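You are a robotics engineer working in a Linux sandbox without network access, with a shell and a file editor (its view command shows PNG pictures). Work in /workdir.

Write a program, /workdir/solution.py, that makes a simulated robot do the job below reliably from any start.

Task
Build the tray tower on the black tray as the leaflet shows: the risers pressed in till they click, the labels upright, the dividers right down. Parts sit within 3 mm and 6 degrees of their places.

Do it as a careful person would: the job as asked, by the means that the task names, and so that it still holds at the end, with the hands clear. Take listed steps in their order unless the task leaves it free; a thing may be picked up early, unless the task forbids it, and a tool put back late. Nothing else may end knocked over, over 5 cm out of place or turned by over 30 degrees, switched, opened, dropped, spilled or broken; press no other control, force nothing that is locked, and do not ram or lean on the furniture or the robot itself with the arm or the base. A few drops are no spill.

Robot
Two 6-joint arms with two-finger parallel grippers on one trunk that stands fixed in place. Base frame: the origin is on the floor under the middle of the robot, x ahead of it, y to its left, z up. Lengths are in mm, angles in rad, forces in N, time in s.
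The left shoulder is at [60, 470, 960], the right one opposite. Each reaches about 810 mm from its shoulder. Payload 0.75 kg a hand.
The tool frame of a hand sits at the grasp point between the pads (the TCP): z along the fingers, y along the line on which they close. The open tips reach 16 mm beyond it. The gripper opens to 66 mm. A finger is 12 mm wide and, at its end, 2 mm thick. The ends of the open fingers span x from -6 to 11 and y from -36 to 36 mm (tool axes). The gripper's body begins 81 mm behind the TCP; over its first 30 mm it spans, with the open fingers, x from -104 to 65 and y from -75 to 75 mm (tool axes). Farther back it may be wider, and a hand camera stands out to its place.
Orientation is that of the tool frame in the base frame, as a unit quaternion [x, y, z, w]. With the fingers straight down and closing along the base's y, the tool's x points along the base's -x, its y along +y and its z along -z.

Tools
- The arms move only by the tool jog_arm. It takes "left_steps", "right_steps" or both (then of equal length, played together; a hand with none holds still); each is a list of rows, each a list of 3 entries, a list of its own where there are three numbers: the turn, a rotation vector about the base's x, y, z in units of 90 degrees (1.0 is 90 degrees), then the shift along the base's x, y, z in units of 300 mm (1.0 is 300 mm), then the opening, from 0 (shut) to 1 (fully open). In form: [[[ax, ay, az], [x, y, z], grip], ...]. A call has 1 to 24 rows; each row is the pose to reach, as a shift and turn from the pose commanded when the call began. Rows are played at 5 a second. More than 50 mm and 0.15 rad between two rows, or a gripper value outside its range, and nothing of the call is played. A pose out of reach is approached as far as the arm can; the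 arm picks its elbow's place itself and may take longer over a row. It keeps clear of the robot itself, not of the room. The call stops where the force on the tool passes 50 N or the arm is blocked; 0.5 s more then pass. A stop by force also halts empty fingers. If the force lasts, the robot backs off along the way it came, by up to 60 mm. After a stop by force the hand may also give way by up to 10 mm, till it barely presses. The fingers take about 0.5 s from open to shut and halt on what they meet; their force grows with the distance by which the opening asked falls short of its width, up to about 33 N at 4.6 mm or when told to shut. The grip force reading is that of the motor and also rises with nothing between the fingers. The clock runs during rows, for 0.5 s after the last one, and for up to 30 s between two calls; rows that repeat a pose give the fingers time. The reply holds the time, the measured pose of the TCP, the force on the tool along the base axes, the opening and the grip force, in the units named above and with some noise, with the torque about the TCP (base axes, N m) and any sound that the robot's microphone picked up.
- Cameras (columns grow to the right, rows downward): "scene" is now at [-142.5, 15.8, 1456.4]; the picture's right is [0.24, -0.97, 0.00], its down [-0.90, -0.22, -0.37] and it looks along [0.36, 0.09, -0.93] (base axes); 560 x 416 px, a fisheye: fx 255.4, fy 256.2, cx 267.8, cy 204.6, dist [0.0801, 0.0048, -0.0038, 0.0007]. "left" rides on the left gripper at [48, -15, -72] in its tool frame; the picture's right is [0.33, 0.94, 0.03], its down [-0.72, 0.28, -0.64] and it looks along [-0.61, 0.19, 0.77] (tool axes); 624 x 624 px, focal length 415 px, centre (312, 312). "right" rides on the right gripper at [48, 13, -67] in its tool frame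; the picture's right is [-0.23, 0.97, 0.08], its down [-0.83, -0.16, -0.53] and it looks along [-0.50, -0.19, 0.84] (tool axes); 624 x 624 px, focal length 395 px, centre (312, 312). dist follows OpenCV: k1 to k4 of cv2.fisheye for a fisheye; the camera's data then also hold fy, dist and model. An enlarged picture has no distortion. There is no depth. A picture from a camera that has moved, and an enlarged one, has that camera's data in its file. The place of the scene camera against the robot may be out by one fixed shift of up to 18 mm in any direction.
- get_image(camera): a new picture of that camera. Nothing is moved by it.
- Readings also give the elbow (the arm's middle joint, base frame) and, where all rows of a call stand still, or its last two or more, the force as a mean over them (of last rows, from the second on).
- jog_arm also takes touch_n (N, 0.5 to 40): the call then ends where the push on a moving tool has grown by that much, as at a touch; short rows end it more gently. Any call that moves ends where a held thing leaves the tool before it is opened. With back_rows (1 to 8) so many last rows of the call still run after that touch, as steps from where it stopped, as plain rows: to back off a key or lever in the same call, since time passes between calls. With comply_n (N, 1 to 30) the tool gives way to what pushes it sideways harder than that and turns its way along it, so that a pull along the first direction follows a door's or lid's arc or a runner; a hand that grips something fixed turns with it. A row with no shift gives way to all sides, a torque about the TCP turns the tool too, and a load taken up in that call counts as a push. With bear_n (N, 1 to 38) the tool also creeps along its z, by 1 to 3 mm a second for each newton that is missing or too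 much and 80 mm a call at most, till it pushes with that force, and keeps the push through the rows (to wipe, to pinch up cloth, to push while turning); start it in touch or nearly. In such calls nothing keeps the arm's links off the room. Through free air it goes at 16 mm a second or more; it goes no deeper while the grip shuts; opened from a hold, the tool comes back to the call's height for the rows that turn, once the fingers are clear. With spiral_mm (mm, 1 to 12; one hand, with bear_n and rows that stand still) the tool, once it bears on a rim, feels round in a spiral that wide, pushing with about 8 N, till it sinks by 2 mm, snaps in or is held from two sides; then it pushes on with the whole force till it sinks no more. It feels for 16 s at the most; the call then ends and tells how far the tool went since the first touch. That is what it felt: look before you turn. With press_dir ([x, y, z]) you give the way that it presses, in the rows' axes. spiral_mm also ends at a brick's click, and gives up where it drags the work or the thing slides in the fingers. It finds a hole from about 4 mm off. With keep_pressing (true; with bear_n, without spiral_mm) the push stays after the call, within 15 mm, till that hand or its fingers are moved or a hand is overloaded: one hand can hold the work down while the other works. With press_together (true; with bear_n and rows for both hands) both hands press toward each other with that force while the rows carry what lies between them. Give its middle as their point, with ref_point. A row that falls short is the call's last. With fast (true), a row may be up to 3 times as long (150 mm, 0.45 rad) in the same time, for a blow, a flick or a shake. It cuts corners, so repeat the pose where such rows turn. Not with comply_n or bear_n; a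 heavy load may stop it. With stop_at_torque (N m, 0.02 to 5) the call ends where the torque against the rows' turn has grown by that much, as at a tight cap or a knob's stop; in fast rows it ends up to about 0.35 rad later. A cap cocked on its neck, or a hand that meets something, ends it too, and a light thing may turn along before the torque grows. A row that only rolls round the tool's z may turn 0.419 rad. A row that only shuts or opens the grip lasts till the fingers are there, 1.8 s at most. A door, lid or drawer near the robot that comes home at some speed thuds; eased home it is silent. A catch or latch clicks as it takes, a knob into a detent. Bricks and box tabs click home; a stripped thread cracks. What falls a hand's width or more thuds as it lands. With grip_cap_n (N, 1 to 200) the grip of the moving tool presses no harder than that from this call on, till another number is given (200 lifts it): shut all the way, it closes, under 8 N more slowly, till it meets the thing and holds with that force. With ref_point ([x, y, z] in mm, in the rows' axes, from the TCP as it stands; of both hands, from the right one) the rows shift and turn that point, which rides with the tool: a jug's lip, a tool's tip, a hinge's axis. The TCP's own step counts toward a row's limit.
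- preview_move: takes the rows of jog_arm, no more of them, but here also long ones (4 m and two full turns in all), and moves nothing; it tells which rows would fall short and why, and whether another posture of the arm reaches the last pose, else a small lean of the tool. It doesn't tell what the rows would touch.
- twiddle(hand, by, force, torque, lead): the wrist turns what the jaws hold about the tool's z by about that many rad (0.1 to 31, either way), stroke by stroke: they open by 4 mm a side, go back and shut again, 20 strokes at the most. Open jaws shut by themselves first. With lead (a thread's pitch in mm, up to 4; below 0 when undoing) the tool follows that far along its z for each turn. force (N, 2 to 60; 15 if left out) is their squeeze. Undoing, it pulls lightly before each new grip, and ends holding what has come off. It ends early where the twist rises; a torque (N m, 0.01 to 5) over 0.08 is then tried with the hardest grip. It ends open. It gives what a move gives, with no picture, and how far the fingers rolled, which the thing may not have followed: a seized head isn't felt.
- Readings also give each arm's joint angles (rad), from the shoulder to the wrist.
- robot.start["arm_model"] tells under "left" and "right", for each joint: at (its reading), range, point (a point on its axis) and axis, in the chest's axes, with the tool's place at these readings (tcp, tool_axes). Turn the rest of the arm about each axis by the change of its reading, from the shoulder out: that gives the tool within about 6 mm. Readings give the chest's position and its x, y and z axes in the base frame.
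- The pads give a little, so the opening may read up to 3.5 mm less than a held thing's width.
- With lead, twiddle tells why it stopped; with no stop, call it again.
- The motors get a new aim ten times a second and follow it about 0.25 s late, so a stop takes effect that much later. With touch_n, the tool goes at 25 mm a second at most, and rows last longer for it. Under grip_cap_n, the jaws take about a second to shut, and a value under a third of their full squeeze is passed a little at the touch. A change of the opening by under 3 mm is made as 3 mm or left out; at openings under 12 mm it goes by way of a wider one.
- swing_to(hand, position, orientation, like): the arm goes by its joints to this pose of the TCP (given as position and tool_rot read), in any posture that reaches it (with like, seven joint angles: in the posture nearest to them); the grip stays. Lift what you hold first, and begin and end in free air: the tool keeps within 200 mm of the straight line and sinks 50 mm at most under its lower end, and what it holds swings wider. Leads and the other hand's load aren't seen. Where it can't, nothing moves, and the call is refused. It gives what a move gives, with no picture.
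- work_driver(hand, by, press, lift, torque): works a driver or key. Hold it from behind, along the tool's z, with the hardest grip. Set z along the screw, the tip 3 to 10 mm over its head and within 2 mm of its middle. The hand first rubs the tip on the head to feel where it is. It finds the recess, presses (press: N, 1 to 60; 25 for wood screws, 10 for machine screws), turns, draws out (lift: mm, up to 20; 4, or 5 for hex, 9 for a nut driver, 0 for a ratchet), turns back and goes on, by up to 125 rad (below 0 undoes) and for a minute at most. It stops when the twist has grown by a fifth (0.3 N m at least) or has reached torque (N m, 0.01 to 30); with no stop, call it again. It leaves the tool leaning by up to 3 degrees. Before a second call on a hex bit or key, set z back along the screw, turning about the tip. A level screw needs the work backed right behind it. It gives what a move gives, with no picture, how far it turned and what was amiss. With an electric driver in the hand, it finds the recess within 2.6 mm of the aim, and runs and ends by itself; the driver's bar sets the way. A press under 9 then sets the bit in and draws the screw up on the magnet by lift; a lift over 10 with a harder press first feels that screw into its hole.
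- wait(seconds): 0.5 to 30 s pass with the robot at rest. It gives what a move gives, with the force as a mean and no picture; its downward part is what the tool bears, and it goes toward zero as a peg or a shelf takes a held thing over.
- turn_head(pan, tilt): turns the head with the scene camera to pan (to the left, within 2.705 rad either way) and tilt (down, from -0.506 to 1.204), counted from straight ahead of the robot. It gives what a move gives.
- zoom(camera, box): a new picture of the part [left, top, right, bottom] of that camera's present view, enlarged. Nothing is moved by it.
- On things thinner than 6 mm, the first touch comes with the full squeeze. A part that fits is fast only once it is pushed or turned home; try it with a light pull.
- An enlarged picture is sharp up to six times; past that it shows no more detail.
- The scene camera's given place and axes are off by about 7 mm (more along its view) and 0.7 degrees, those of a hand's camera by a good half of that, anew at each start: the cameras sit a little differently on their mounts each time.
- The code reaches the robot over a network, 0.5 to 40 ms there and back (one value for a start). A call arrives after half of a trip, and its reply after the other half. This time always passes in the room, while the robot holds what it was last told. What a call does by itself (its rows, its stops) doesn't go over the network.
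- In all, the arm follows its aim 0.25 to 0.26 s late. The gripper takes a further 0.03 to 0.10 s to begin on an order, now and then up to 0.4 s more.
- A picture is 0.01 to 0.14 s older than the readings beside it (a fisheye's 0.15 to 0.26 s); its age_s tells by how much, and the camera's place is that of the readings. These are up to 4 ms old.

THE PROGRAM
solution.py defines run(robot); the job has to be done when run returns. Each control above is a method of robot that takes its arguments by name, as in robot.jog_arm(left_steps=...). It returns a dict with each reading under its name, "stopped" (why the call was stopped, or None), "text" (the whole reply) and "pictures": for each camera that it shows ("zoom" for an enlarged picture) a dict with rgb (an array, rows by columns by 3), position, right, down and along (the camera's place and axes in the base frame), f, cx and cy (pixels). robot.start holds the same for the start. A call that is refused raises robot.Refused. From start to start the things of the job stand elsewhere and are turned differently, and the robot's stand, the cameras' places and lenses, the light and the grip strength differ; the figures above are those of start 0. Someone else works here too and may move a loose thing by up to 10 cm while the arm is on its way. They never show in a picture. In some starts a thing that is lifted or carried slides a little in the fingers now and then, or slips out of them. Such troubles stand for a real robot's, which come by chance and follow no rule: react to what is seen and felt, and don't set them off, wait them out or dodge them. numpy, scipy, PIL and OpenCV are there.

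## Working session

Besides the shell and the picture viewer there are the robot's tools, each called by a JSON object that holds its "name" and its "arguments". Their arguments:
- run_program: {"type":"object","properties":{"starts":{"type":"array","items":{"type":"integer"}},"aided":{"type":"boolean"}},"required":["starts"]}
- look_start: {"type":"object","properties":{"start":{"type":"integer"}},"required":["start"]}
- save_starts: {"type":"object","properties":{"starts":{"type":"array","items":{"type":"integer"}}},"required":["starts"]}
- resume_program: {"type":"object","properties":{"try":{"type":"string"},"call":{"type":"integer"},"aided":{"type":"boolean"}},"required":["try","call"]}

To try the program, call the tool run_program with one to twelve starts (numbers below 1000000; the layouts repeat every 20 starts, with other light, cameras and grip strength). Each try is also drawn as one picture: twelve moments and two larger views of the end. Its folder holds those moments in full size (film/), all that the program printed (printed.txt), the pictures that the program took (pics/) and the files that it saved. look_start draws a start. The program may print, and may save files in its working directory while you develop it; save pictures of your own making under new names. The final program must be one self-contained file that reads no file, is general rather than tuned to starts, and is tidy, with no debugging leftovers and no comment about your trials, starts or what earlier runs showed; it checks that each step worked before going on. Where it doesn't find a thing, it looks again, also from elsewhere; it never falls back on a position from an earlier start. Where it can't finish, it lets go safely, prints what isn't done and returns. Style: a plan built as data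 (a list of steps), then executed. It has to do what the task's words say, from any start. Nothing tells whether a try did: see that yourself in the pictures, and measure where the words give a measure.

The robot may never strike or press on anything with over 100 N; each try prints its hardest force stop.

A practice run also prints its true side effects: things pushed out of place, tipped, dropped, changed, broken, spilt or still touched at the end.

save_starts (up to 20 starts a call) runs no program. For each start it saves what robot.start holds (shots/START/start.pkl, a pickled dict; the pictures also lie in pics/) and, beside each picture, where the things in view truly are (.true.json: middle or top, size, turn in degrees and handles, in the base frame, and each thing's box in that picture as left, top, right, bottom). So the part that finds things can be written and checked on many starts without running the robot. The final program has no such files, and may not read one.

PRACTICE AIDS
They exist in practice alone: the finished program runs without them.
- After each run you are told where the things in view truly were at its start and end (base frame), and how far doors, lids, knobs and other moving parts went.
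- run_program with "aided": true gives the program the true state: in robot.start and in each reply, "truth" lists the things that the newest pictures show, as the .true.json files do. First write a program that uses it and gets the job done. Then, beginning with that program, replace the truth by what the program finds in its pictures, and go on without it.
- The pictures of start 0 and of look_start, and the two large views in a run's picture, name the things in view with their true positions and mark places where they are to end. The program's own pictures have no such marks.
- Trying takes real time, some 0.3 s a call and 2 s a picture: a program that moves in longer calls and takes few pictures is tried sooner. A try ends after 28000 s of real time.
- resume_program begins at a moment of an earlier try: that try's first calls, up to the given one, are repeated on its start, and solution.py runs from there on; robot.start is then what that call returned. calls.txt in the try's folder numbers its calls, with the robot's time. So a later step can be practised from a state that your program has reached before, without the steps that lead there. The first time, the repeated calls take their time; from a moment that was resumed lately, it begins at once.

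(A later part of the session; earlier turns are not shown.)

```bash
cd /workdir; cat src/f_arm.py src/g_kit.py
```

```text
# ---------------------------------------------------------------------------
# The arms and the cameras
# ---------------------------------------------------------------------------

FULL_OPENING = 66.0
FINGERS, FINGER_EDGES, PALM = [finger(1), finger(-1)], [finger_edges(1), finger_edges(-1)], palm()
LIMBS = [limb(45, 150, 330), limb(36, -30, 300)]


class Trouble(Exception):
    """Something went otherwise than planned."""


class Stopped(Trouble):
    """The robot has cut a move short."""


class Arm:
    STICTION = np.array([2.2, 13.5, 7.0, 1.7, 3.0, 2.2]) / 1000     # how far a joint trails its aim
    STIFFNESS = np.array([89.0, 210.0, 370.0, 80.0, 90.0, 35.0]) * 1000
    PLAY = all_round(0.45, 0.14)

    def __init__(self, robot, world, name):
        self.robot, self.world, self.name, self.reply, self.other = robot, world, name, robot.start, None
        self.side = 1 if name == "left" else -1
        self.chain = Chain(robot.start["arm_model"][name], np.array(robot.start["chest position"]))
        self.aim, self.opening = self.chain.inverse(self.reading()), FULL_OPENING
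        self.held, self.grasp, self.exit, self.clicked = None, None, None, False
        self.base = Node(world, None, pose())
        self.base.loosen(doubt(6, 4, 3, 0.3, 0.3, 0.1), self.chain.shoulder)
        self.joints = Joints(world, self.base, self.chain, self.aim)
        self.hand = Node(world, self.joints, pose(), self.PLAY, PALM)
        self.fingers = [Node(world, self.hand, pose(), shape=shape) for shape in FINGERS]
        self.mount = Node(world, self.hand, pose(), all_round(3.5, 0.25))
        self.camera = Node(world, self.mount, pose())
        self.limbs = [Node(world, self.base, pose(), shape=shape) for shape in LIMBS]
        self.limits = self.chain.limits + (0.02, -0.02)
        self.limits[[2, 4], 0] = self.chain.crank + 0.25, 0.17       # a straight elbow or wrist can't be steered
        self.note(robot.start)

    def read(self, what):
        return np.array(self.reply[f"{self.name}_{what}"])

    def reading(self):
        return pose(Rotation.from_quat(self.read("tool_rot")).as_matrix(), self.read("position"))

    @property
    def angles(self):
        return self.joints.angles

    def note(self, reply):
        """Takes in new readings. What was learnt of the hand's play fades as the arm moves on."""
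        self.reply = reply
        angles = self.chain.inverse(self.reading())
        kept = np.exp(-norm(angles - self.angles) / 0.6)
        self.joints.angles = angles
        self.joints.correct(np.zeros(6))
        self.hand.local = nudged(pose(), kept * twist_to(self.hand.local, pose()))
        self.world.covariance[self.hand.span] *= kept
        self.world.covariance[:, self.hand.span] *= kept
        self.hand.loosen(self.PLAY * np.sqrt(1 - kept ** 2))
        for node, side in zip(self.fingers, (1, -1)):
            node.local = shift(y=side * self.read("grip_width") / 2)
        for node, frame in zip(self.limbs, self.chain.limbs(angles + self.joints.offsets)):
            node.local = frame

    def strain(self, angles, leeway=0.0):
        """How awkward postures are; endless beyond the joints' limits."""
        spare = np.minimum(angles - self.limits[:, 0], self.limits[:, 1] - angles)
        cost = 5 * (np.maximum((0.28, 0.28, 0.6, 0.38, 0.48, 0.38) - spare, 0) ** 2).sum(-1)
        cost += 0.12 * angles[..., 3] ** 2 + 0.02 * angles[..., 5] ** 2
        return np.where((spare + leeway).min(-1) > 0.06, cost, np.inf)

    def tool_at(self, angles):
        return self.base.frame() @ self.chain.forward(angles + self.joints.offsets)[0] @ self.hand.local

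    def solve(self, tool):
        """The joint readings at which the tool truly has that pose."""
        return self.chain.inverse(inv(self.base.frame()) @ tool @ inv(self.hand.local)) - self.joints.offsets

    def drawn_in(self, tool, rise, back):
        """The joint readings for a pose so much higher and nearer to the shoulder."""
        return self.solve(shift(*rise * Z - back * unit((tool[:3, 3] - self.chain.shoulder) * (1, 1, 0))) @ tool)

    def send(self, aims):
        """Plays aims for the joints, one to a row."""
        for first in range(0, len(aims), 24):
            start, batch = self.chain.forward(self.aim)[0], aims[first:first + 24]
            twists = [twist_to(self.chain.forward(aim)[0], start) for aim in batch]
            rows = [[(t[3:] / (90 * DEG)).tolist(), (t[:3] / 300).tolist(), self.opening / FULL_OPENING]
                    for t in twists]
            try:
                reply = self.robot.jog_arm(**{f"{self.name}_steps": rows})
            except self.robot.Refused as refusal:
                raise Trouble(f"a move of the {self.name} arm was refused: {refusal}") from refusal
            self.note(reply)
            self.other.note(reply)
            stopped = "out of reach" if "out of reach" in reply["text"] else reply["stopped"]
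            self.aim = self.angles if stopped else batch[-1]
            self.clicked |= "heard: snap" in reply["text"]
            self.check_hold()
            self.other.check_hold()
            if stopped:
                raise Stopped(f"the {self.name} arm was stopped: {stopped}")

    def check_hold(self):
        if self.held and not self.feels_part():
            part, self.held = self.held, None
            part.lose(2)
            raise Trouble(f"the {part.name} has slipped out of the fingers")

    def ramp(self, start, end, stride):
        """Aims from one toward another, within the limits and with the tool going at most a stride of mm to a row."""
        end = np.clip(end, *self.limits.T)
        steps = [self.chain.jacobian(start + share * (end - start)) @ (end - start) for share in (0, 0.25, 0.5, 0.75, 1)]
        rows = max(max(norm(step[:3]) / stride, norm(step[3:]) / min(0.13, stride / 150)) for step in steps)
        return list(np.linspace(start, end, int(rows) + 2)[1:])

    def follow(self, path, stride=35.0, rest=1):
        """Goes through free air by way of joint angles, leading each joint by its stiction."""
        aims, last, lead = [self.aim], self.angles, np.clip(self.aim - self.angles, -self.STICTION, self.STICTION)
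        for angles in path:
            before, last = last, angles
            lead = np.where(abs(angles - before) > 0.0008, np.sign(angles - before) * self.STICTION, lead)
            aims += self.ramp(aims[-1], angles + lead, stride)
        self.send(aims[1:] + aims[-1:] * rest)
        dragged = (self.angles - before) * np.sign(lead) > 0.002
        self.aim = self.angles + np.where(dragged, lead, np.clip(self.aim - self.angles, -self.STICTION, self.STICTION))

    def glide(self, tool, stride=12.0, rest=1):
        """Goes straight to a pose nearby."""
        start = self.hand.frame()
        twist = twist_to(tool, start)
        shares = np.linspace(0, 1, int(norm(twist[:3]) / 15) + 2)[1:]
        self.follow([self.solve(nudged(start, share * twist)) for share in shares], stride, rest)

    def settle(self, tool, points, tolerance):
        """Moves toward a pose till the given points of the tool are within a tolerance."""
        for _ in range(3):
            if norm((carry(self.hand.frame(), points) - carry(tool, points)) * (1, 1, 0.5), axis=-1).max() > tolerance:
                self.follow([self.solve(tool)], 10.0)

    def bear(self, tool, trim, force):
        """Aims for a pose with a trim, and so far beyond it that the soft joints push down there with a force."""
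        angles = self.solve(shift(*trim) @ tool)
        lead = np.clip((self.solve(shift(z=-1 - force / 8) @ tool) - self.angles) / 0.001, -1, 1) * self.STICTION
        wrench = np.r_[-Z, np.cross(tool[:3, :3] @ PINCH, -Z)] * force
        aim = angles + lead + self.chain.jacobian(angles + self.joints.offsets).T @ wrench / self.STIFFNESS
        self.send(self.ramp(self.aim, aim, 6.0))

    def miss(self, tool):
        return carry(self.hand.frame(), PINCH) - carry(tool, PINCH)

    def press(self, tool, limit, beyond=0.0, sway=0 * X, detour=lambda height: 0 * X):
        """Pushes down to a pose or some mm beyond, harder where it sticks, up to a force or a click.

        Where it sticks well short of the pose, it also sways from side to side, ever wider. Tells how far short it ends.
        """
        force, trim, step, stalls, height = 0.0, np.zeros(3), 3.0, 0, self.miss(tool)[2]
        with suppress(Stopped):
            while height > 1 - beyond and not self.clicked:
                swaying = sway.any() and height > 3
                aside = detour(height) + swaying * sway * max(stalls - 1, 0) * (-1) ** stalls
                self.bear(shift(*aside + max(height - step, -beyond - 1) * Z) @ tool, trim, force)
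                miss = self.miss(tool) - detour(height)
                gained, height = height - miss[2], min(height, miss[2])
                stalls = stalls + 1 if gained < 0.8 else 0
                if stalls > 1 + 4 * swaying and force >= limit:
                    break
                trim = np.clip(trim - 0.5 * miss * (1, 1, 0), -3 - force / 3, 3 + force / 3)
                force = np.clip(force + (2.2 + force / 16 if stalls else (step - gained) / 2), 0, limit)
                step = np.clip(2 * gained, 1.0, 4.0)
        if stalls or beyond:
            self.send(self.ramp(self.aim, self.angles, 15.0))
        return self.miss(tool)[2]

    def grip(self, opening):
        self.opening = float(opening)
        self.send([self.aim] * 3)

    def feels_part(self):
        return self.grasp.width * 0.6 - 0.8 < self.read("grip_width") < self.grasp.width * 1.2 + 3

    def take(self, part):
        """Notes that the part is now centred between the shut fingers."""
        local = max(inv(self.hand.frame()) @ part.frame() @ part.kind.turns,
                    key=lambda local: np.trace(local[:3, :3] @ self.grasp.rotation))
        part.put(self.hand, shift(y=-carry(part.sized(local), self.grasp.point)[1]) @ local, doubt())
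        part.loosen(doubt(1, 0.4, 1, 3, 2, 1), PINCH)
        self.held, self.exit = part, None
        part.shape, part.misses, part.lifted, part.clicked = part.kind.shape, 0, True, False

    def withdraw(self):
        """Leaves a tight place by the way that was noted on entering it; fingers that carry nothing open first."""
        if self.opening == 0 and not self.held:
            self.grip(self.grasp.opening)
        way_out, self.exit = self.exit, None
        if way_out is not None:
            self.glide(way_out, 8.0 if self.held else 12.0)
        if self.angles[2] < self.limits[2, 0] + 0.08:
            self.follow([self.drawn_in(self.hand.frame(), 0, 15)])

    def shoot(self):
        view = View(self.robot.get_image(camera=self.name)["pictures"][self.name])
        self.camera.local = inv(self.reading()) @ view.stated
        return view, self.camera

    def find_fingers(self):
        """Learns from a picture of the fingers where the camera sits on the hand."""
        for node, shape in zip(self.fingers, FINGER_EDGES):
            node.shape = shape
            node.put(self.hand, node.local, doubt(0.1, 0.2, 0.1))
        look = Look(self.world, [self.shoot()], self.fingers, hiding=[])
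        if look.fit.support > 0.55:
            look.accept()
        for node, shape in zip(self.fingers, FINGERS):
            node.shape = shape
        return look.fit.support > 0.55


class Head:
    POSES = [(0.0, 0.85), (0.15, 0.72), (-0.15, 0.95)]      # pan and tilt

    def __init__(self, robot, world):
        self.robot, self.camera, self.lens = robot, Node(world, None, pose()), None

    def face(self, pan, tilt):
        self.robot.turn_head(pan=pan, tilt=tilt)
        self.lens = self.robot.get_image(camera="scene")["pictures"]["scene"]
        self.camera.put(None, View(self.lens).stated, all_round(11, 0.6))

    def shoot(self, points, margin=6):
        """An enlarged picture that holds these points of the room."""
        x, y, z = carry(inv(self.camera.frame()), points).T
        angle = np.arctan2(np.hypot(x, y), z)
        radius = angle * np.polyval(np.r_[self.lens["dist"][::-1], 1], angle ** 2) / np.hypot(x, y)
        pixels = np.c_[self.lens["cx"] + self.lens["f"] * radius * x, self.lens["cy"] + self.lens["fy"] * radius * y]
        size = np.array(self.lens["rgb"].shape[1::-1])
        half = np.clip(np.ptp(pixels, axis=0).max() / 2 + margin, 42, size.min() / 2 - 1)
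        middle = np.clip((pixels.min(0) + pixels.max(0)) / 2, half, size - half)
        box = [int(edge) for edge in np.r_[middle - half, middle + half]]
        return View(self.robot.zoom(camera="scene", box=box)["pictures"]["zoom"]), self.camera


# ---------------------------------------------------------------------------
# The kinds of parts, and the ways to hold them
# ---------------------------------------------------------------------------

class Grasp:
    """Fingers on a point of a part, closing along y of the given axes and tilted from their z about it."""
    LEEWAY, SLACK = 0.0, 13.0

    def __init__(self, point, tilt, flip, width, cost=0.0, axes=pose(), pad=PINCH):
        self.point, self.pad, self.width = np.array(point, float), pad, width
        self.rotation = (axes @ turn(Y, np.pi - tilt * DEG) @ turn(Z, np.pi * flip))[:3, :3]
        self.cost = cost + (tilt / 80) ** 2
        self.opening = width + self.SLACK

    def frame(self, scale):
        return pose(self.rotation, self.point * scale - self.rotation @ self.pad)


class Makeshift(Grasp):
    """A grasp that is not freely chosen, for which some mm less room have to do."""
    LEEWAY, SLACK = 2.5, 10.0


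class PresentGrasp(Grasp):
    """The grasp that an arm truly has on its part."""
    LEEWAY = Makeshift.LEEWAY

    def __init__(self, arm):
        grip = inv(arm.held.local)
        super().__init__(carry(grip, PINCH) / arm.held.scale, 0, 0, arm.grasp.width)
        self.rotation = grip[:3, :3]


def tray_grasps(offsets, width):
    return [Grasp((x, side * (HALF_WIDTH - width / 2), 13), tilt, flip, width, (tilt / 45) ** 2)
            for x, side, tilt, flip in product(offsets, (-1, 1), range(-50, 51, 10), (0, 1))]


def plate_grasps(offsets):
    return [Grasp((x, 0, PLATE_HEIGHT - 5), tilt, flip, 2 * PLATE_HALF, abs(x) / 60)
            for x, tilt, flip in product(offsets, range(-60, 61, 10), (0, 1))]


def plate_makeshifts(offsets):
    """On the faces from any side or, for a plate that lies flat, across its two long edges."""
    faces = [Makeshift((x, 0, PLATE_HEIGHT / 2), 0, flip, 2 * PLATE_HALF, 2 + abs(x) / 60, turn(Y, tilt * DEG))
             for x, tilt, flip in product(offsets, range(0, 360, 30), (0, 1))]
    return faces + [Makeshift((x, -abs(tilt) / 12, PLATE_HEIGHT / 2), tilt, flip, PLATE_HEIGHT,
                              abs(x) / 60 + abs(tilt) / 30 + 1, turn(X, np.pi / 2), TIP_PINCH)
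                    for x, tilt, flip in product(offsets, range(-45, 46, 15), (0, 1))]


def riser_grasps():
    """High or low on the body; the widest tilts are for a riser that lies."""
    return [Grasp((0, 0, z), tilt, flip, 2 * RISER_RADIUS, cost) for z, cost, widest in ((57, 0, 98), (28, 0.4, 126))
            for tilt, flip in product([*range(0, 70, 7), *range(70, widest + 1, 14)], (0, 1))]


def riser_makeshifts():
    return [Makeshift((0, 0, z), tilt, flip, 2 * RISER_RADIUS, 3, turn(Y, -np.pi / 2), TIP_PINCH)
            for z, tilt, flip in product((24, 58), range(-60, 61, 15), (0, 1))]


def pin_grasps():
    """On a riser's upper pin, with the fingers' lowest corner just over the shoulder."""
    return [Grasp((tilt / 8 - 5, 0, UPPER_SHOULDER + 2.7), tilt, flip, 2 * PIN_RADIUS, pad=corner)
            for tilt, (flip, corner) in product(range(0, 71, 7), enumerate([(8, 0, 15.8), (-2.1, 0, 15.4)]))]


class Kind:
    """A part looks the same in so many turns about z, and its foot is entry over its place when it meets its seat.

    The forces are those with which it is set on the seat's rim, pushed in, and pressed home by one of the presses.
    It is put in by one of the grasps; the makeshifts only serve to pick it up for the other hand.
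    In its holder its foot is raised over the table, and sunk so deep in the holder.
    """

    def __init__(self, name, shape, turns, entry=0, forces=(), grasps=(), presses=(), makeshifts=(), raised=0, sunk=0):
        self.name, self.shape, self.entry, self.forces = name, shape, entry, forces
        self.turns = np.array([turn(Z, 2 * np.pi * k / turns) for k in range(turns)])
        self.grasps, self.presses, self.makeshifts = grasps, presses, makeshifts
        self.raised, self.stored = raised, shape.above(sunk)
        self.dip = 3.0 if shape.high[1] == PLATE_HALF else 0.0      # by how much one corner goes ahead

    def toppled(self, axis, degrees):
        """The attitude after a fall about an axis, with the lowest corner at height 0."""
        attitude = turn(axis, degrees * DEG)
        return shift(z=-carry(attitude, self.shape.corners)[:, 2].min()) @ attitude


BLACK_TRAY, BLUE_TRAY = (
    Kind(f"{colour} tray", memo_tray(colour), 1, RISER_LENGTH - UPPER_SHOULDER, (7, 8, 14),
         tray_grasps([2], WALL), tray_grasps([-60, 60], WALL)) for colour in ("black", "blue"))
PEN_TRAY = Kind("pen tray", pen_tray(), 2, RISER_LENGTH - UPPER_SHOULDER, (7, 8, 14),
                tray_grasps([0], WALL + 5.15), tray_grasps([-28, 28], WALL))
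LABELS = [Kind(f"{colour} label", plate(colour, 60), 2, 14.5, (4, 5, 7), plate_grasps([0, -18, 18]),
               plate_grasps([0]), plate_makeshifts([-22, -12, 12, 22]), 6, 8) for colour in ("green", "red")]
LONG_DIVIDER = Kind("long divider", plate("teal", 228.5, NOTCHES, (0, 14)), 2, PLATE_HEIGHT, (4, 6, 12),
                    plate_grasps([-14, 14, -40, 40]), plate_grasps([-80, -28, 28, 80]),
                    plate_makeshifts([-104, -72, -20, 20, 72, 104]), 5, 9)
SHORT_DIVIDER = Kind("short divider", plate("orange", 168.5, [0], (14, PLATE_HEIGHT)), 2, PLATE_HEIGHT, (4, 6, 12),
                     plate_grasps([-16, 16, -36, 36]), plate_grasps([-55, -20, 20, 55]),
                     plate_makeshifts([-76, -48, -20, 20, 48, 76]), 5, 9)
RISER = Kind("riser", riser(), 24, LOWER_SHOULDER, (6, 28, 34),
             riser_grasps(), pin_grasps(), riser_makeshifts(), RACK_FLOOR, 17)
RACK = Kind("rack", block(160, 66, RACK_HEIGHT), 2)

TRAYS = [BLUE_TRAY, BLACK_TRAY, PEN_TRAY]
KIT = [*TRAYS, LONG_DIVIDER, *[SHORT_DIVIDER] * 3, *LABELS, RACK, *[RISER] * 8]
HOLDERS = [Kind("divider holder", block(130, 92.3, 15.1), 2), Kind("label holder", block(71.2, 71.2, 14), 4)]


class Seat(namedtuple("Seat", "base local")):
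    """A part's place on a tray or the table."""

    def frame(self):
        return self.base.frame() @ pose(self.local[:3, :3], self.local[:3, 3] * self.base.scale)

    def with_base(self, part):
        return [part] + [self.base] * isinstance(self.base, Thing)

    def nearest(self, part):
        """The place, in that one of the part's look-alike turns which is nearest to its present one."""
        return max(self.frame() @ part.kind.turns, key=lambda frame: frame[:3, 0] @ part.frame()[:3, 0])

    def misfit(self, part, points):
        return carry(part.sized(), points) - carry(part.sized(self.nearest(part)), points)

    def rise(self, part):
        return self.misfit(part, part.shape.corners)[:, 2].max()

    def has_entered(self, part):
        return self.rise(part) < part.kind.entry - 4 + part.kind.dip / 2 and norm(self.misfit(part, (0, 0, 0))[:2]) < 3.5

    def is_home(self, part, presses):
        """Whether a part is right down; the more presses it has had, the more a small rise is put down to the eye."""
        if part.kind is RISER:
            return part.clicked or presses > 2 and self.rise(part) < 0.8
        return self.rise(part) < 1 + 0.4 * presses

    def keep(self, part):
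        part.attach(self.base, all_round(0.3, 0.3 / part.shape.radius / DEG))
        part.fitted = True
```

```bash
cd /workdir; cat src/h_bench.py
```

```text
# ---------------------------------------------------------------------------
# Finding the things on the table with the scene camera
# ---------------------------------------------------------------------------

Rest = namedtuple("Rest", "shape height attitudes sigma mark", defaults=[doubt(), None])
Guess = namedtuple("Guess", "camera shape support frame sigma score", defaults=[doubt(), 1.0])
RISER_FOOT, RISER_HEAD = ("black", LOWER_SHOULDER / 2 * Z), ("steel", UPPER_SHOULDER * Z)


def on_level(shot, pixels, z):
    """Where the rays of these pixels pass a height."""
    view, camera = shot
    eye = camera.frame()
    rays = view.rays(pixels) @ eye[:3, :3].T
    return eye[:3, 3] + rays * (z - eye[2, 3]) / np.minimum(rays[:, 2:], -0.01)


def pixels_of(shot, points):
    return shot[0].project(carry(inv(shot[1].frame()), points))


def owners(shot, bodies, pixels):
    """For each pixel the index of the body that it shows, -1 for none."""
    frames = [inv(shot[1].frame()) @ body.sized() for body in bodies]
    return first_hits(shot[0], [body.shape for body in bodies], frames, pixels)[1]


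def around(point, reach):
    return point + reach * np.array([X, -X, Y, -Y, Z / 2])


def within(spot, reach):
    """A test for places that lie, seen from above, within reach of a spot."""
    return lambda places: norm((places - spot)[:, :2], axis=1) < reach


def print_on(shot, label):
    """The brightness on a grid over that face of a label which the shot shows."""
    side = -np.sign(carry(inv(label.frame()), shot[1].frame()[:3, 3])[1])
    grid = np.array(list(product(range(-24, 25), [-PLATE_HALF], range(9, 20)))) * (side, side, 1)
    return View.sample(shot[0].logs, pixels_of(shot, carry(label.sized(), grid))).sum(1)


class Bench:
    AREA = np.array([[180.0, -720.0], [900.0, 720.0]])      # the part of the table that the arms can reach

    def __init__(self, robot, world):
        self.world, self.head = world, Head(robot, world)
        self.table = Node(world, None, shift(z=750), doubt(z=12), Shape("").box(0, 1200, -999, 999, -99, 0).finish())
        self.trunk = Node(world, None, pose(), shape=trunk())
        self.leaflet, self.clutter = Node(world, None, pose()), Node(world, None, pose())
        self.things = [Thing(world, kind) for kind in KIT + HOLDERS]
        self.tower, = self.all(BLACK_TRAY)
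        self.labels = self.colour = None
        self.tiles, self.shots, self.prints = [], [], {}

    def all(self, kind):
        return [thing for thing in self.things if thing.kind is kind]

    def known(self):
        return [thing for thing in self.things if thing.parent]

    def missing(self):
        return [thing for thing in self.things if not thing.parent]

    def obstacles(self):
        return [node for node in (self.table, self.trunk, self.leaflet, self.clutter) if node.shape] + self.world.bodies()

    def top_tray(self):
        return max([self.tower] + [thing for thing in self.things if thing.kind in TRAYS and thing.fitted],
                   key=lambda tray: tray.middle()[2])

    def level(self):
        return self.table.frame()[2, 3]

    def under(self, point):
        """Where a part would land that fell from a point."""
        top = self.top_tray().middle()
        return np.r_[point[:2], top[2] if norm((point - top)[:2]) < 140 else self.level()]

    def look_through(self, tiles):
        """Takes these shots for the searches to come, and notes the bare table's colour in them."""
        self.tiles, self.shots = tiles, []
        grid, colours = list(product(range(250, 650, 10), range(-600, 700, 10), [self.level()])), []
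        for tile in tiles[:2]:
            pixels = pixels_of(tile, grid)
            colours += list(View.sample(tile[0].soft, pixels)[tile[0].inside(pixels) & (owners(tile, self.world.bodies(), pixels) < 0)])
        if len(colours) > 30:
            self.colour = np.median(sorted(colours, key=sum)[len(colours) // 2:], axis=0)

    def close_up(self, points):
        """An enlarged picture that holds the points; a recent one of this survey serves again."""
        for shot in sorted(self.shots, key=lambda shot: -shot[0].focal):
            if shot[0].inside(pixels_of(shot, points), 6).all():
                return shot
        self.shots = self.shots[-2:] + [self.head.shoot(points)]
        return self.shots[-1]

    def guesses(self, shot, thing, rest, allowed):
        """The poses at rest in which the thing's outline best meets the picture's edges.

        Its middle, or a mark on it, is tried on each pixel of the right colour that is not accounted for.
        """
        view, eye, shape = shot[0], inv(shot[1].frame()), rest.shape
        material, anchor = rest.mark or (shape.material, shape.middle)
        pixels = np.argwhere(view.mask(material, self.colour))[:, ::-1]
        distance = 1.28 * (shot[1].frame()[2, 3] - self.level())
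        stride = max(1, int(np.clip(shape.radius / 20, 1.5, 8) * view.focal / distance))
        pixels = pixels[(pixels % stride == 0).all(1)]
        middles = np.array([carry(thing.sized(attitude), anchor) for attitude in rest.attitudes])
        places = on_level(shot, pixels, self.level() + rest.height + middles[0, 2])
        keep = ((places[:, :2] > self.AREA[0]) & (places[:, :2] < self.AREA[1])).all(1) & allowed(places)
        keep &= (rest.height < 50) | within(self.tower.middle(), 150)(places)
        if self.leaflet.shape:
            keep &= (carry(inv(self.leaflet.local), places)[:, 0] < 0) | (owners(shot, [self.leaflet], pixels) < 0)
        materials = shape.material, LOOK_ALIKES.get(shape.material), "robot"
        alike = [body for body in self.world.bodies() if body.shape.material in materials and body is not thing]
        for aside in (-2, 0, 2):
            keep[keep] = owners(shot, alike, pixels[keep] + (aside, 0)) < 0
        places, found = places[keep], []
        cells = np.round((places[:, :2] - places[:1, :2]) / (0.44 * distance)) @ (1, 100)
        for cell, (attitude, middle) in product(np.unique(cells), zip(rest.attitudes, middles)):
            origins = places[cells == cell] - middle
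            frame = eye @ thing.sized(shift(*origins.mean(0)) @ attitude)
            sight = Sight(view, [shape], lambda _: [frame], 1)
            sight.select(None, 150)
            if len(sight.rows) > 10 and view.inside(view.project(carry(frame, shape.corners))).mean() > 0.7:
                for i, score in sight.best_shifts((origins - origins.mean(0)) @ eye[:3, :3].T, stride / 2 + 1):
                    found.append(Guess(shot[1], shape, self.table, shift(*origins[i]) @ attitude, rest.sigma, score))
        return found

    def best_guesses(self, shots, thing, rests, allowed, apart, count):
        """The best few guesses that lie some mm apart."""
        guesses = [guess for shot, rest in product(shots, rests) for guess in self.guesses(shot, thing, rest, allowed)]
        best = []
        for guess in sorted(guesses, key=lambda guess: -guess.score):
            if len(best) < count and all(norm((guess.frame - other.frame) * (40, 40, 40, 1)) > apart for other in best):
                best.append(guess)
        return best

    def is_credible(self, thing, shot):
        """A thing neither hovers nor reaches into the furniture. A riser that lies shows its black pin."""
        def gap(bodies):
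            return min(body.shape.distance(carry(inv(body.sized()) @ thing.sized(), thing.shape.wires)).min()
                       for body in bodies if body.shape and body is not thing)

        if thing.kind is RISER and thing.lies():
            shades = View.sample(shot[0].logs, pixels_of(shot, carry(thing.sized(), np.outer(range(60), Z))))
            if shades[3:15].mean() > shades[24:].mean() - 0.35:
                return False
        furniture = [self.table, self.leaflet] + [self.clutter] * (thing.kind is RISER)
        return gap(furniture) > -12 and gap([self.table] + self.known()) < 16

    def merit(self, look, shot):
        """The share of a fitted thing's edges that show in a shot and are not the edges of another known thing.

        What would fit almost anywhere counts for less: long sides, edges on the leaflet, a thing mostly hidden.
        """
        sight, eye = next((s for s in look.fit.sights if s.view is shot[0]), None), shot[1].frame()[:3, 3]
        if not sight or not self.is_credible(look.things[0], shot):
            return 0.0
        others = [carry(body.sized(), body.shape.contour(carry(inv(body.sized()), eye))[:, :3])
                  for body in self.known() if body not in look.things]
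        fresh = KDTree(pixels_of(shot, np.concatenate(others))).query(sight.pixels)[0] > 2 if others else True
        drawn = owners(shot, [self.leaflet], sight.pixels) == 0 if self.leaflet.shape else False
        directions = sight.directions() % (View.BINS // 2)
        weight = sight.weight / np.sqrt(np.bincount(directions, sight.weight)[directions] + 10)
        shown = weight @ ((sight.found & fresh) * (1 - 0.2 * drawn))
        return shown / (weight @ np.where(fresh | ~sight.found, 1, 0.5) + 2) * min(1.0, sight.exposure / 0.45)

    def try_guesses(self, shots, thing, guesses, least=0.6):
        """Fits the thing from each guess and keeps the best fit, if it is a good one."""
        before, best = self.world.snapshot(), None
        root, slack = self.tower if thing.fitted else thing, 2 + thing.shape.radius / 40
        for guess in guesses:
            thing.shape = guess.shape
            root.attach(guess.support, guess.sigma + flat(500, min(8.0, 1.6 * slack / thing.shape.radius / DEG)),
                        guess.frame @ inv(thing.frame()) @ root.frame())
            Look.spot(guess.camera, thing, slack)
            Look(self.world, shots, [thing]).follow()
            look = Look(self.world, shots, [thing], tries=0)
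            look.accept()
            merit = np.prod([self.merit(look, shot) for shot in shots]) ** (1 / len(shots))
            if merit > least:
                best, least = self.world.snapshot(), merit
            self.world.restore(before)
        self.world.restore(best or before)
        return best is not None

    def search_near(self, thing, rests, spot, reach, allowed=None, least=0.6):
        shots = [self.close_up(around(spot, reach + thing.shape.radius))]
        apart = max(8.0, np.median(thing.shape.high - thing.shape.low) / 4)
        guesses = self.best_guesses(shots, thing, rests, allowed or within(spot, reach), apart, 5)
        return self.try_guesses(shots, thing, guesses, least)

    def leads(self, thing, rests, count):
        """The spots where something like the thing seems to be."""
        return [carry(thing.sized(guess.frame), thing.shape.middle)
                for guess in self.best_guesses(self.tiles, thing, rests, within(0, np.inf), 130, count)]

    @staticmethod
    def headings(kind, span):
        return [turn(Z, yaw) for yaw in np.arange(0, span - 0.01, min(15 * DEG, 14 / kind.shape.radius))]

    def stored(self, kind):
        return Rest(kind.stored, kind.raised, self.headings(kind, 2 * np.pi / len(kind.turns)))

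    def falls(self, kind, leans=(90,), axis=X):
        """The ways in which a dropped part may lie or lean, on the table or on other things. Trays stay flat."""
        top = self.top_tray().frame()[2, 3] - self.level() + (100 if kind in TRAYS else 50)
        headings = np.array(self.headings(kind, 2 * np.pi))
        return [Rest(kind.shape, height, headings @ kind.toppled(axis, lean), doubt(z=12, roll=9, pitch=9),
                     (RISER_FOOT if lean > 60 else RISER_HEAD) * (kind is RISER))
                for height, lean in product(np.arange(0, top, 28), (0,) if kind in TRAYS else leans)]

    def on_floors(self, rest):
        """The same rest right on the table and on the floor of the top tray."""
        return [rest._replace(height=height + FLOOR / 2, sigma=doubt(z=2.5, roll=2, pitch=2))
                for height in {0, round(self.top_tray().frame()[2, 3] - self.level())}]

    def stands(self, kind):
        """The ways in which a dropped part may be left standing, in its holder or free."""
        stored = self.stored(kind)._replace(sigma=doubt(z=4, roll=3, pitch=3), mark=RISER_HEAD * (kind is RISER))
        return self.on_floors(stored._replace(shape=kind.shape)) + [stored]

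    def search_rack(self, riser):
        """Looks for a riser in the rack's holes, then beside them, where it stands loose."""
        rack, = self.all(RACK)
        if not rack.parent:
            return False
        shot = self.close_up(around(rack.middle() + 30 * Z, 115))
        taken = [other.frame()[:3, 3] for other in self.all(RISER) if other.parent] + [np.zeros(3)]
        for foot in sorted(carry(rack.sized(), RACK_HOLES), key=norm):
            guess = Guess(shot[1], RISER.stored, self.table, shift(*foot))
            if norm(taken - foot, axis=1).min() > 12 and self.try_guesses([shot], riser, [guess], 0.5):
                return True
        return self.search_near(riser, [self.stored(RISER)], rack.middle() + 30 * Z, 77,
                                lambda places: rack.shape.distance(carry(inv(rack.sized()), places) * (1, 1, 0)) < 25, 0.5)

    def is_stored(self, part):
        """Whether a part is still in its holder."""
        rack, = self.all(RACK)
        if part.kind is RISER and rack.parent:
            return norm(carry(rack.sized(), RACK_HOLES) - part.frame()[:3, 3], axis=1).min() < 12
        return not part.lifted

    def find_at(self, thing, support, frame):
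        shot = self.close_up(around(carry(thing.sized(frame), thing.shape.middle), thing.shape.radius + 30))
        return self.try_guesses([shot], thing, [Guess(shot[1], thing.shape, support, frame)], 0.5)

    def find(self, thing):
        """Looks for a lost thing wherever it may stand as it was laid out."""
        if thing.kind is RISER:
            return self.search_rack(thing)
        rests = [self.stored(thing.kind)]
        return any(self.search_near(thing, rests, spot, 30) for spot in self.leads(thing, rests, 5))

    def find_anyhow(self, thing, spot):
        """Looks round a spot for a thing that stands, lies or leans."""
        kind = thing.kind
        lying = self.falls(kind)
        ways = [self.stands(kind), self.on_floors(lying[0]), lying, self.falls(kind, (20, 42, 66))]
        if kind.dip:
            ways.append(self.falls(kind, (30, 60, 90) if kind in LABELS else (15, 165, 180), Y))
        guesses = [guess for shot, rests in product(self.tiles, ways)
                   for guess in self.best_guesses([shot], thing, rests, within(spot, 130), 25, 6)]
        if self.try_guesses(self.tiles, thing, guesses, 0.55) and self.is_reversed(thing):
            over = shift(z=PLATE_HEIGHT * thing.scale) @ turn(Y, np.pi)
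            thing.attach(self.table, all_round(2, 4), thing.frame() @ over)

    def is_reversed(self, label):
        """Whether the print on a fallen label shows that its top edge was taken for its foot."""
        if label not in self.prints or lean_of(label.frame()) < 0.6:
            return False
        seen = sum(print_on(shot, label) for shot in self.tiles)
        return np.vdot(seen - seen[::-1], self.prints[label]) < 0

    def find_tower(self):
        """Looks for the tower by its top tray."""
        top = self.top_tray()
        attitudes = [turn(Z, yaw * DEG) @ pose(top.frame()[:3, :3]) for yaw in range(-40, 41, 5)]
        rest = Rest(top.shape, top.frame()[2, 3] - self.level(), attitudes)
        return self.find_at(top, self.table, top.frame()) or self.search_near(top, [rest], top.middle(), 130, least=0.5)

    def patches(self, view, material):
        _, _, stats, centres = cv2.connectedComponentsWithStats(view.mask(material, self.colour))
        return centres[1:][stats[1:, cv2.CC_STAT_AREA] > 12]

    def read_leaflet(self):
        """Finds the leaflet by its drawings of the two labels and the blue tray; the upper label comes first."""
        shot, record = self.tiles[0], 12.0
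        drawn = np.array([on_leaflet(158.8, 224.3), on_leaflet(58.2, 136.1), on_leaflet(359.5, 227.0)])
        outline = (drawn - drawn.mean(0)) @ (1, 1j, 0)
        for labels in permutations(LABELS):
            patches = [self.patches(shot[0], kind.shape.material) for kind in (*labels, BLUE_TRAY)]
            for *pixels, size in product(*patches, np.arange(0.8, 1.3, 0.005)):
                points = on_level(shot, np.array(pixels), self.level() + size * drawn[:, 2:])
                seen = (points - points.mean(0)) @ (1, 1j, 0)
                yaw = np.angle(np.vdot(outline, seen))
                miss = norm(seen - size * np.exp(1j * yaw) * outline)
                if miss < record and abs(yaw) < 45 * DEG:
                    record, self.labels, self.leaflet.shape = miss, labels, leaflet(size)
                    self.leaflet.local = shift(*points.mean(0)) @ turn(Z, yaw) @ shift(*-size * drawn.mean(0))

    def find_clutter(self):
        """Puts a post over each wooden foot that is not the kit's."""
        shape = Shape("")
        for tile in self.tiles[1:]:
            mask = cv2.morphologyEx(tile[0].mask("wood", self.colour), cv2.MORPH_OPEN, np.ones((3, 3)))
            count, blobs = cv2.connectedComponents(mask)
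            for k in range(1, count):
                points = on_level(tile, np.argwhere(blobs == k)[:, ::-1], self.level() + 8)
                (x0, y0, _), (x1, y1, _) = points.min(0) - 4, points.max(0) + 4
                apart = all(thing.shape.distance(carry(inv(thing.sized()), points)).min() > 4 + 3 * thing.kind.raised
                            for thing in self.known())
                if apart and len(points) > 30 and max(x1 - x0, y1 - y0) < 150 and 200 < x1 < 900:
                    shape.box(x0, x1, y0, y1, self.level(), self.level() + 68)
        self.clutter.shape = shape.finish() if shape.solids else None

    def survey(self):
        """Finds all that stands on the table, from pictures of its middle, its left and its right."""
        self.look_through([self.head.shoot(list(product((300, 850), sides, [self.level()])))
                           for sides in ((-430, 430), (100, 800), (-720, -100))])
        if not self.labels:
            self.read_leaflet()
        if self.tower.parent:
            self.find_tower()
        for thing in self.things:
            if thing.parent is self.table and thing is not self.tower:
                thing.lose()
                self.find_at(thing, self.table, thing.frame())
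        for thing in self.missing() * 2:
            if not thing.parent and not thing.is_elusive():
                self.find(thing)
        for thing in self.things:
            if thing.kind in LABELS and thing.parent and thing not in self.prints:
                self.prints[thing] = print_on(self.close_up(thing.corners()), thing)
        self.find_clutter()
```

```bash
cd /workdir; cat src/i_plan.py
```

```text
# ---------------------------------------------------------------------------
# Where an arm has room, and which grasps take a part to its place
# ---------------------------------------------------------------------------

HOVER = 45.0
DRAG_OPENING = 6.0

Stance = namedtuple("Stance", "cost frame")
Hold = namedtuple("Hold", "arm grasp")
NO_STANCE = Stance(np.inf, None)


def stand_off(part):
    """How far a hand waits from a part in the other hand; a large part may hang farther from where it is expected."""
    return HOVER + part.shape.radius / 6


def eased(part):
    """A part's frame for planning a grasp: if it lies, the fingertips may touch what it lies on."""
    return shift(z=3.5 * part.lies()) @ part.frame()


def pointing(position, heading, tilt):
    """A pose of the tool whose fingers are tilted from straight down toward a heading."""
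    return shift(*position) @ turn(Z, heading) @ turn(Y, np.pi - tilt)


def hand_shapes(tool, opening):
    """The shapes of a hand, each with its frame and the mm that it must keep off things."""
    return [(PALM, tool, 3.0)] + [(shape, tool @ shift(y=side * opening / 2), 0.0) for shape, side in zip(FINGERS, (1, -1))]


class Room:
    """Shapes at frames, for asking how near an arm would come to them."""
    SIGHT = 15.0

    def __init__(self, placed):
        self.points = np.concatenate([carry(frame, shape.wires) for shape, frame in placed if shape.radius < 600])
        self.planes = np.concatenate([shape.planes @ inv(frame) * norm(frame[:, 0]) for shape, frame in placed])
        self.counts = np.concatenate([shape.counts for shape, _ in placed])

    def gap(self, shape, frame):
        points = carry(inv(frame), self.points[abs(self.points[:, 1] - carry(frame, shape.middle)[1]) < shape.radius + 25])
        points = points[((points > shape.low - self.SIGHT) & (points < shape.high + self.SIGHT)).all(1)]
        return min(distances(carry(frame, shape.corners), self.planes, self.counts).min(),
                   shape.distance(points).min(initial=self.SIGHT))

    def shows(self, spot, eye):
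        """Whether nothing tall stands between a camera and a spot."""
        return distances(np.linspace(spot, eye, 100)[30:], self.planes, self.counts).min() > 3

    def hand_gap(self, tool, opening):
        return min(self.gap(shape, frame) - margin for shape, frame, margin in hand_shapes(tool, opening))

    def arm_gap(self, arm, angles, opening, held=None):
        tool = arm.tool_at(angles)
        gaps = [self.hand_gap(tool, opening)]
        if gaps[0] > 0:
            gaps += [self.gap(shape, frame) - 3 for shape, frame in zip(LIMBS, arm.chain.limbs(angles))]
            gaps += [self.gap(held.shape, held.sized(tool @ held.local))] if held else []
        return min(gaps)

    def stance(self, hold, part, frame, turns):
        """The best of a part's look-alike turns for a hand that comes straight down on it where it has that frame."""
        arm, grasp = hold
        tools = frame @ turns @ grasp.frame(part.scale)
        postures = arm.solve(np.stack([shift(z=height) @ tools for height in (0, HOVER / 3, HOVER)], 1))
        strains, best = arm.strain(postures, grasp.LEEWAY / 40).mean(1), NO_STANCE
        for k in np.argsort(strains):
            if strains[k] >= best.cost - 0.05:
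                break
            gaps = (self.arm_gap(arm, angles, grasp.opening) + grasp.LEEWAY for angles in postures[k])
            gap = next(gaps)
            if gap > 0 and strains[k] + max(0, 5 - gap) / 10 < best.cost and min(gaps) > 0:
                best = Stance(strains[k] + max(0, 5 - gap) / 10, turns[k])
        return best

    def passable(self, arm, start, end, spare):
        postures = arm.ramp(start, end, 18.0)
        return all(self.arm_gap(arm, postures[k], arm.opening, arm.held) >= spare(arm.tool_at(postures[k]))
                   for k in np.random.default_rng(0).permutation(len(postures)))

    def way(self, arm, goal):
        """Postures that lead to the goal: straight, or by way of some that are higher and drawn in."""
        def spare(tool):
            """The room to keep; near the ends of the way, hardly more than there is at them."""
            return min(11.0, *(gap - 5 + norm(tool[:3, 3] - end[:3, 3]) / 5 for gap, end in zip(gaps, tools)))

        tools, random = [arm.hand.frame(), arm.tool_at(goal)], np.random.default_rng(0)
        gaps = [self.arm_gap(arm, angles, arm.opening, arm.held) for angles in (arm.angles, goal)]
        ways = [[]]
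        for rise, back in sorted(product((0, 35, 70, 110, 160, 220), (0, 50, 110, 180)), key=sum)[1:]:
            first, last = (arm.drawn_in(tool, rise, back) for tool in tools)
            ways += [[first], [last], [arm.drawn_in(arm.tool_at((arm.angles + goal) / 2), rise, back)], [first, last]]
        for _ in range(150):
            rises, backs = random.uniform(0, 220, 3), random.uniform(-30, (100, 250, 100))
            middle = arm.drawn_in(arm.tool_at(arm.angles + random.uniform(0, 1, 6) * (goal - arm.angles)), rises[1], backs[1])
            ways.append([arm.drawn_in(tools[0], rises[0], backs[0]), middle, arm.drawn_in(tools[1], rises[2], backs[2])])
        for way in ways:
            if all(np.isfinite(arm.strain(via, (0, 0, -0.15, 0, 0, 0))) for via in way) and all(
                    self.passable(arm, *leg, spare) for leg in zip([arm.angles] + way, way + [goal])):
                return way + [goal]
        return []


class Planner:
    HANDOVER = 2.0

    def __init__(self, bench, arms):
        self.bench, self.world, self.arms = bench, bench.world, arms
        self.matches = {}

    def room(self, *absent):
        """The room without the given nodes and all that hangs on them."""
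        return Room([(node.shape, node.sized()) for node in self.bench.obstacles()
                     if not set(absent) & set(node.lineage())])

    def still_room(self, *absent):
        return self.room(*[arm.base for arm in self.arms], *absent)

    def holds(self, grasps):
        return [Hold(arm, grasp) for arm in self.arms for grasp in grasps]

    def worst_strain(self, steps, site):
        """How awkward the most awkward of the steps is with the black tray at a site."""
        frames, scale, worst = {BLACK_TRAY: site}, self.world.scale, 0.0
        for kind, base, local in steps:
            frames[kind] = frames[base] @ pose(local[:3, :3], local[:3, 3] * scale)
            for grasps in (kind.grasps, kind.presses):
                tools = (frames[kind] @ kind.turns)[:, None] @ np.array([grasp.frame(scale) for grasp in grasps])
                strains = [arm.strain(arm.solve(np.array([tools, shift(z=HOVER) @ tools]))).mean(0) for arm in self.arms]
                worst = max(worst, (np.array(strains) + [grasp.cost for grasp in grasps]).min())
        return worst

    def site(self, steps):
        """Where the black tray has to go for the arms to reach the whole tower; None if it can stay."""
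        tray = self.bench.tower
        room, best = self.still_room(tray), Stance(self.worst_strain(steps, tray.frame()) - 0.6, None)
        for x, y, yaw in sorted(product(range(-150, 46, 15), range(-60, 61, 20), range(-20, 21, 10)), key=norm):
            site, cost = shift(x, y) @ tray.frame() @ turn(Z, yaw * DEG), norm((x, y, yaw)) / 70
            if cost + 0.6 < best.cost and room.gap(tray.shape, tray.sized(shift(z=14) @ site)) > 12:
                best = min(best, Stance(cost + self.worst_strain(steps, site), site), key=lambda stance: stance.cost)
        return best.frame

    def pressing(self, part, seat):
        """The best hold and stance for pressing a part home, near where it stands highest."""
        room, best = self.still_room(), (np.inf, None, None)
        turns = part.kind.turns if part.kind is RISER else part.kind.turns[:1]
        costs = {grasp: grasp.cost - seat.misfit(part, grasp.point)[2] / 2 for grasp in part.kind.presses}
        for grasp, arm in product(sorted(costs, key=costs.get), self.arms):
            if costs[grasp] < best[0]:
                stance = room.stance(Hold(arm, grasp), part, part.frame(), turns)
                if costs[grasp] + stance.cost < best[0]:
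                    best = costs[grasp] + stance.cost, Hold(arm, grasp), stance
        if best[1] is None:
            raise Trouble(f"no hand can press the {part.name}")
        return best[1:]

    def match(self, part, given, taken):
        """The turn of the part's look-alike frame that gives two hands the most room on it, and that room."""
        key = (given, taken)
        if key not in self.matches:
            giver = given.frame(part.scale)
            room = Room([(shape, frame) for shape, frame, _ in hand_shapes(giver, given.opening)])
            turns = [pose(), turn(Z, np.pi)][:len(part.kind.turns)]
            spin = max(turns, key=lambda spin: norm(carry(spin @ taken.frame(part.scale) - giver, -60 * Z)))
            taker = spin @ taken.frame(part.scale)
            gap = room.hand_gap(taker, taken.opening)
            if gap > 0:
                gap = min(gap, room.hand_gap(taker @ shift(z=-20), taken.opening),
                          room.hand_gap(shift(*20 * giver[:3, 2]) @ taker, taken.opening),
                          2 * Room([(part.shape, part.sized(pose()))]).hand_gap(taker, taken.opening))
            self.matches[key] = spin, gap
        return self.matches[key]

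    def meeting(self, room, part, giver, taker):
        """The cost and the giver's pose of the best handover, low over the tower."""
        spin, gap = self.match(part, giver.grasp, taker.grasp)
        if gap < 4 - giver.grasp.LEEWAY:
            return NO_STANCE
        grips = giver.grasp.frame(part.scale), spin @ taker.grasp.frame(part.scale)
        left = giver.arm.side * unit(carry(grips[0], -200 * Z) - carry(grips[1], -200 * Z))
        ahead = unit(np.cross(grips[0][:3, 2] + grips[1][:3, 2], left))
        centred = inv(pose(np.c_[ahead, left, np.cross(ahead, left)], (grips[0] + grips[1])[:3, 3] / 2))
        tower = self.bench.tower.frame()[:3, 3]
        choices = np.array(list(product((-140, -70, 0), (-60, 0, 60), (110, 160, 220, 290), (-20, 0, 20), (0, -20))))
        frames = np.array([shift(tower[0] + x, y, tower[2] + z) @ turn(Z, yaw * DEG) @ turn(Y, pitch * DEG) @ centred
                           for x, y, z, yaw, pitch in choices])
        postures = [np.stack([hold.arm.solve(frames @ grip @ shift(z=-back)) for back in (0, stand_off(part))], 1)
                    for hold, grip in zip((giver, taker), grips)]
        costs = (giver.arm.strain(postures[0]) + taker.arm.strain(postures[1])).mean(1) / 2
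        costs += (choices[:, 2] - choices[:, 0] + abs(choices[:, 1] - tower[1])) / 600
        for k in np.argsort(costs)[:np.isfinite(costs).sum()]:
            if room.gap(part.shape, part.sized(frames[k])) > 12 and all(
                    room.arm_gap(hold.arm, angles[k, 0], hold.grasp.opening) > 10
                    for hold, angles in zip((giver, taker), postures)):
                return Stance(costs[k] + max(0, 10 - gap) / 10, frames[k] @ grips[0])
        return NO_STANCE

    def route(self, part, place):
        """The cost of taking a part to a place, and the holds, one after another, each with its stance.

        Holds are the nodes of a graph. Its edges get hopeful costs first and are checked as they turn up on
        the cheapest path.
        """
        def hope(hold, frame):
            return hold.arm.strain(hold.arm.solve(frame @ turns @ hold.grasp.frame(part.scale)), 0.07).min()

        def check(before, after):
            if before == source:
                return Stance(0.0, None) if held else room.stance(holds[after], part, start, turns)
            if after == sink:
                return bare.stance(holds[before], part, place, turns)
            return self.meeting(bare, part, holds[before], holds[after])

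        room, bare, start, turns = self.still_room(), self.still_room(part), eased(part), part.kind.turns
        proper = self.holds(part.kind.grasps)
        held = [Hold(arm, PresentGrasp(arm)) for arm in self.arms if arm.held is part]
        holds = proper + (held or [hold for hold in self.holds(part.kind.makeshifts) if hope(hold, start) < np.inf])
        source, sink, count = len(holds), len(holds) + 1, len(proper)
        sides, own = np.array([(hold.arm.side, hold.grasp.cost + 0.01) for hold in holds]).T
        fixed = np.full((sink + 1, sink + 1), np.inf)
        fixed[:source, :count] = np.where(sides != sides[:, None], self.HANDOVER + own, np.inf)[:, :count]
        fixed[:count + any(hold.arm.grasp in part.kind.grasps for hold in held), sink] = 0.01
        fixed[source, count * len(held):source] = own[count * len(held):]
        costs, stances = fixed.copy(), {}
        costs[:source, :source] += 0.5
        costs[:source, sink] += [hope(hold, place) for hold in holds]
        costs[source, :source] += [0 if held else hope(hold, start) for hold in holds]
        while True:
            totals, before = dijkstra(costs, indices=source, return_predecessors=True)
            if np.isinf(totals[sink]):
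                return np.inf, []
            edges = [(before[sink], sink)]
            while edges[0][0] != source:
                edges.insert(0, (before[edges[0][0]], edges[0][0]))
            edge = next((edge for edge in [edges[-1]] + edges if edge not in stances), None)
            if edge is None:
                return totals[sink], [(holds[min(after, before) if after == sink else after], stances[before, after])
                                      for before, after in edges]
            stances[edge] = check(*edge)
            costs[edge] = fixed[edge] + stances[edge].cost

    def dragging(self, part):
        """An arm, its pose with the fingertips on a fallen part, and shifts that lead to where that can be grasped."""
        def has_room(arm, tool, steps):
            return all(arm.strain(angles) < 2.5 and room.arm_gap(arm, angles, DRAG_OPENING) > 2.5
                       for angles in (arm.solve(shift(*step + 4 * Z) @ tool) for step in steps))

        def gap(step):
            return room.gap(part.shape, part.sized(shift(*step) @ eased(part)))

        room, top = self.still_room(part), np.r_[part.middle()[:2], part.corners()[:, 2].max()]
        length = max((part.sized()[:3, :3] * (part.shape.high - part.shape.low)).T, key=norm)
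        headings, lengthwise = np.arange(12) * 30 * DEG, np.arctan2(length[1], length[0])
        tools = [pointing(top + share * length + 4 * tilt * Z, heading, tilt)
                 @ turn(Z, heading - lengthwise + roll * DEG) @ shift(*-TIP)
                 for roll, tilt, share, heading in product((0, 180, 90), (0.1, 0.4, 0.7), (0, -0.25, 0.25), headings)]
        touches = [(arm, tool) for tool, arm in product(tools, self.arms) if has_room(arm, tool, (0 * Z, HOVER * Z))]
        ways = [np.outer((0.2, 0.45, 0.7, 1), reach * turn(Z, heading)[:3, 0])
                for reach, heading in product((40, 70, 110), headings)]
        for way in sorted(ways, key=lambda way: norm(way[3]) / 20 + way[3, 0] / 40 - gap(way[2] + 8 * Z)):
            touch = min(map(gap, way)) > -1 and next((touch for touch in touches if has_room(*touch, way)), None)
            if touch and any(room.stance(hold, part, shift(*way[2]) @ eased(part), part.kind.turns).cost < 2
                             for hold in self.holds(part.kind.makeshifts)):
                return *touch, way
        return None
```

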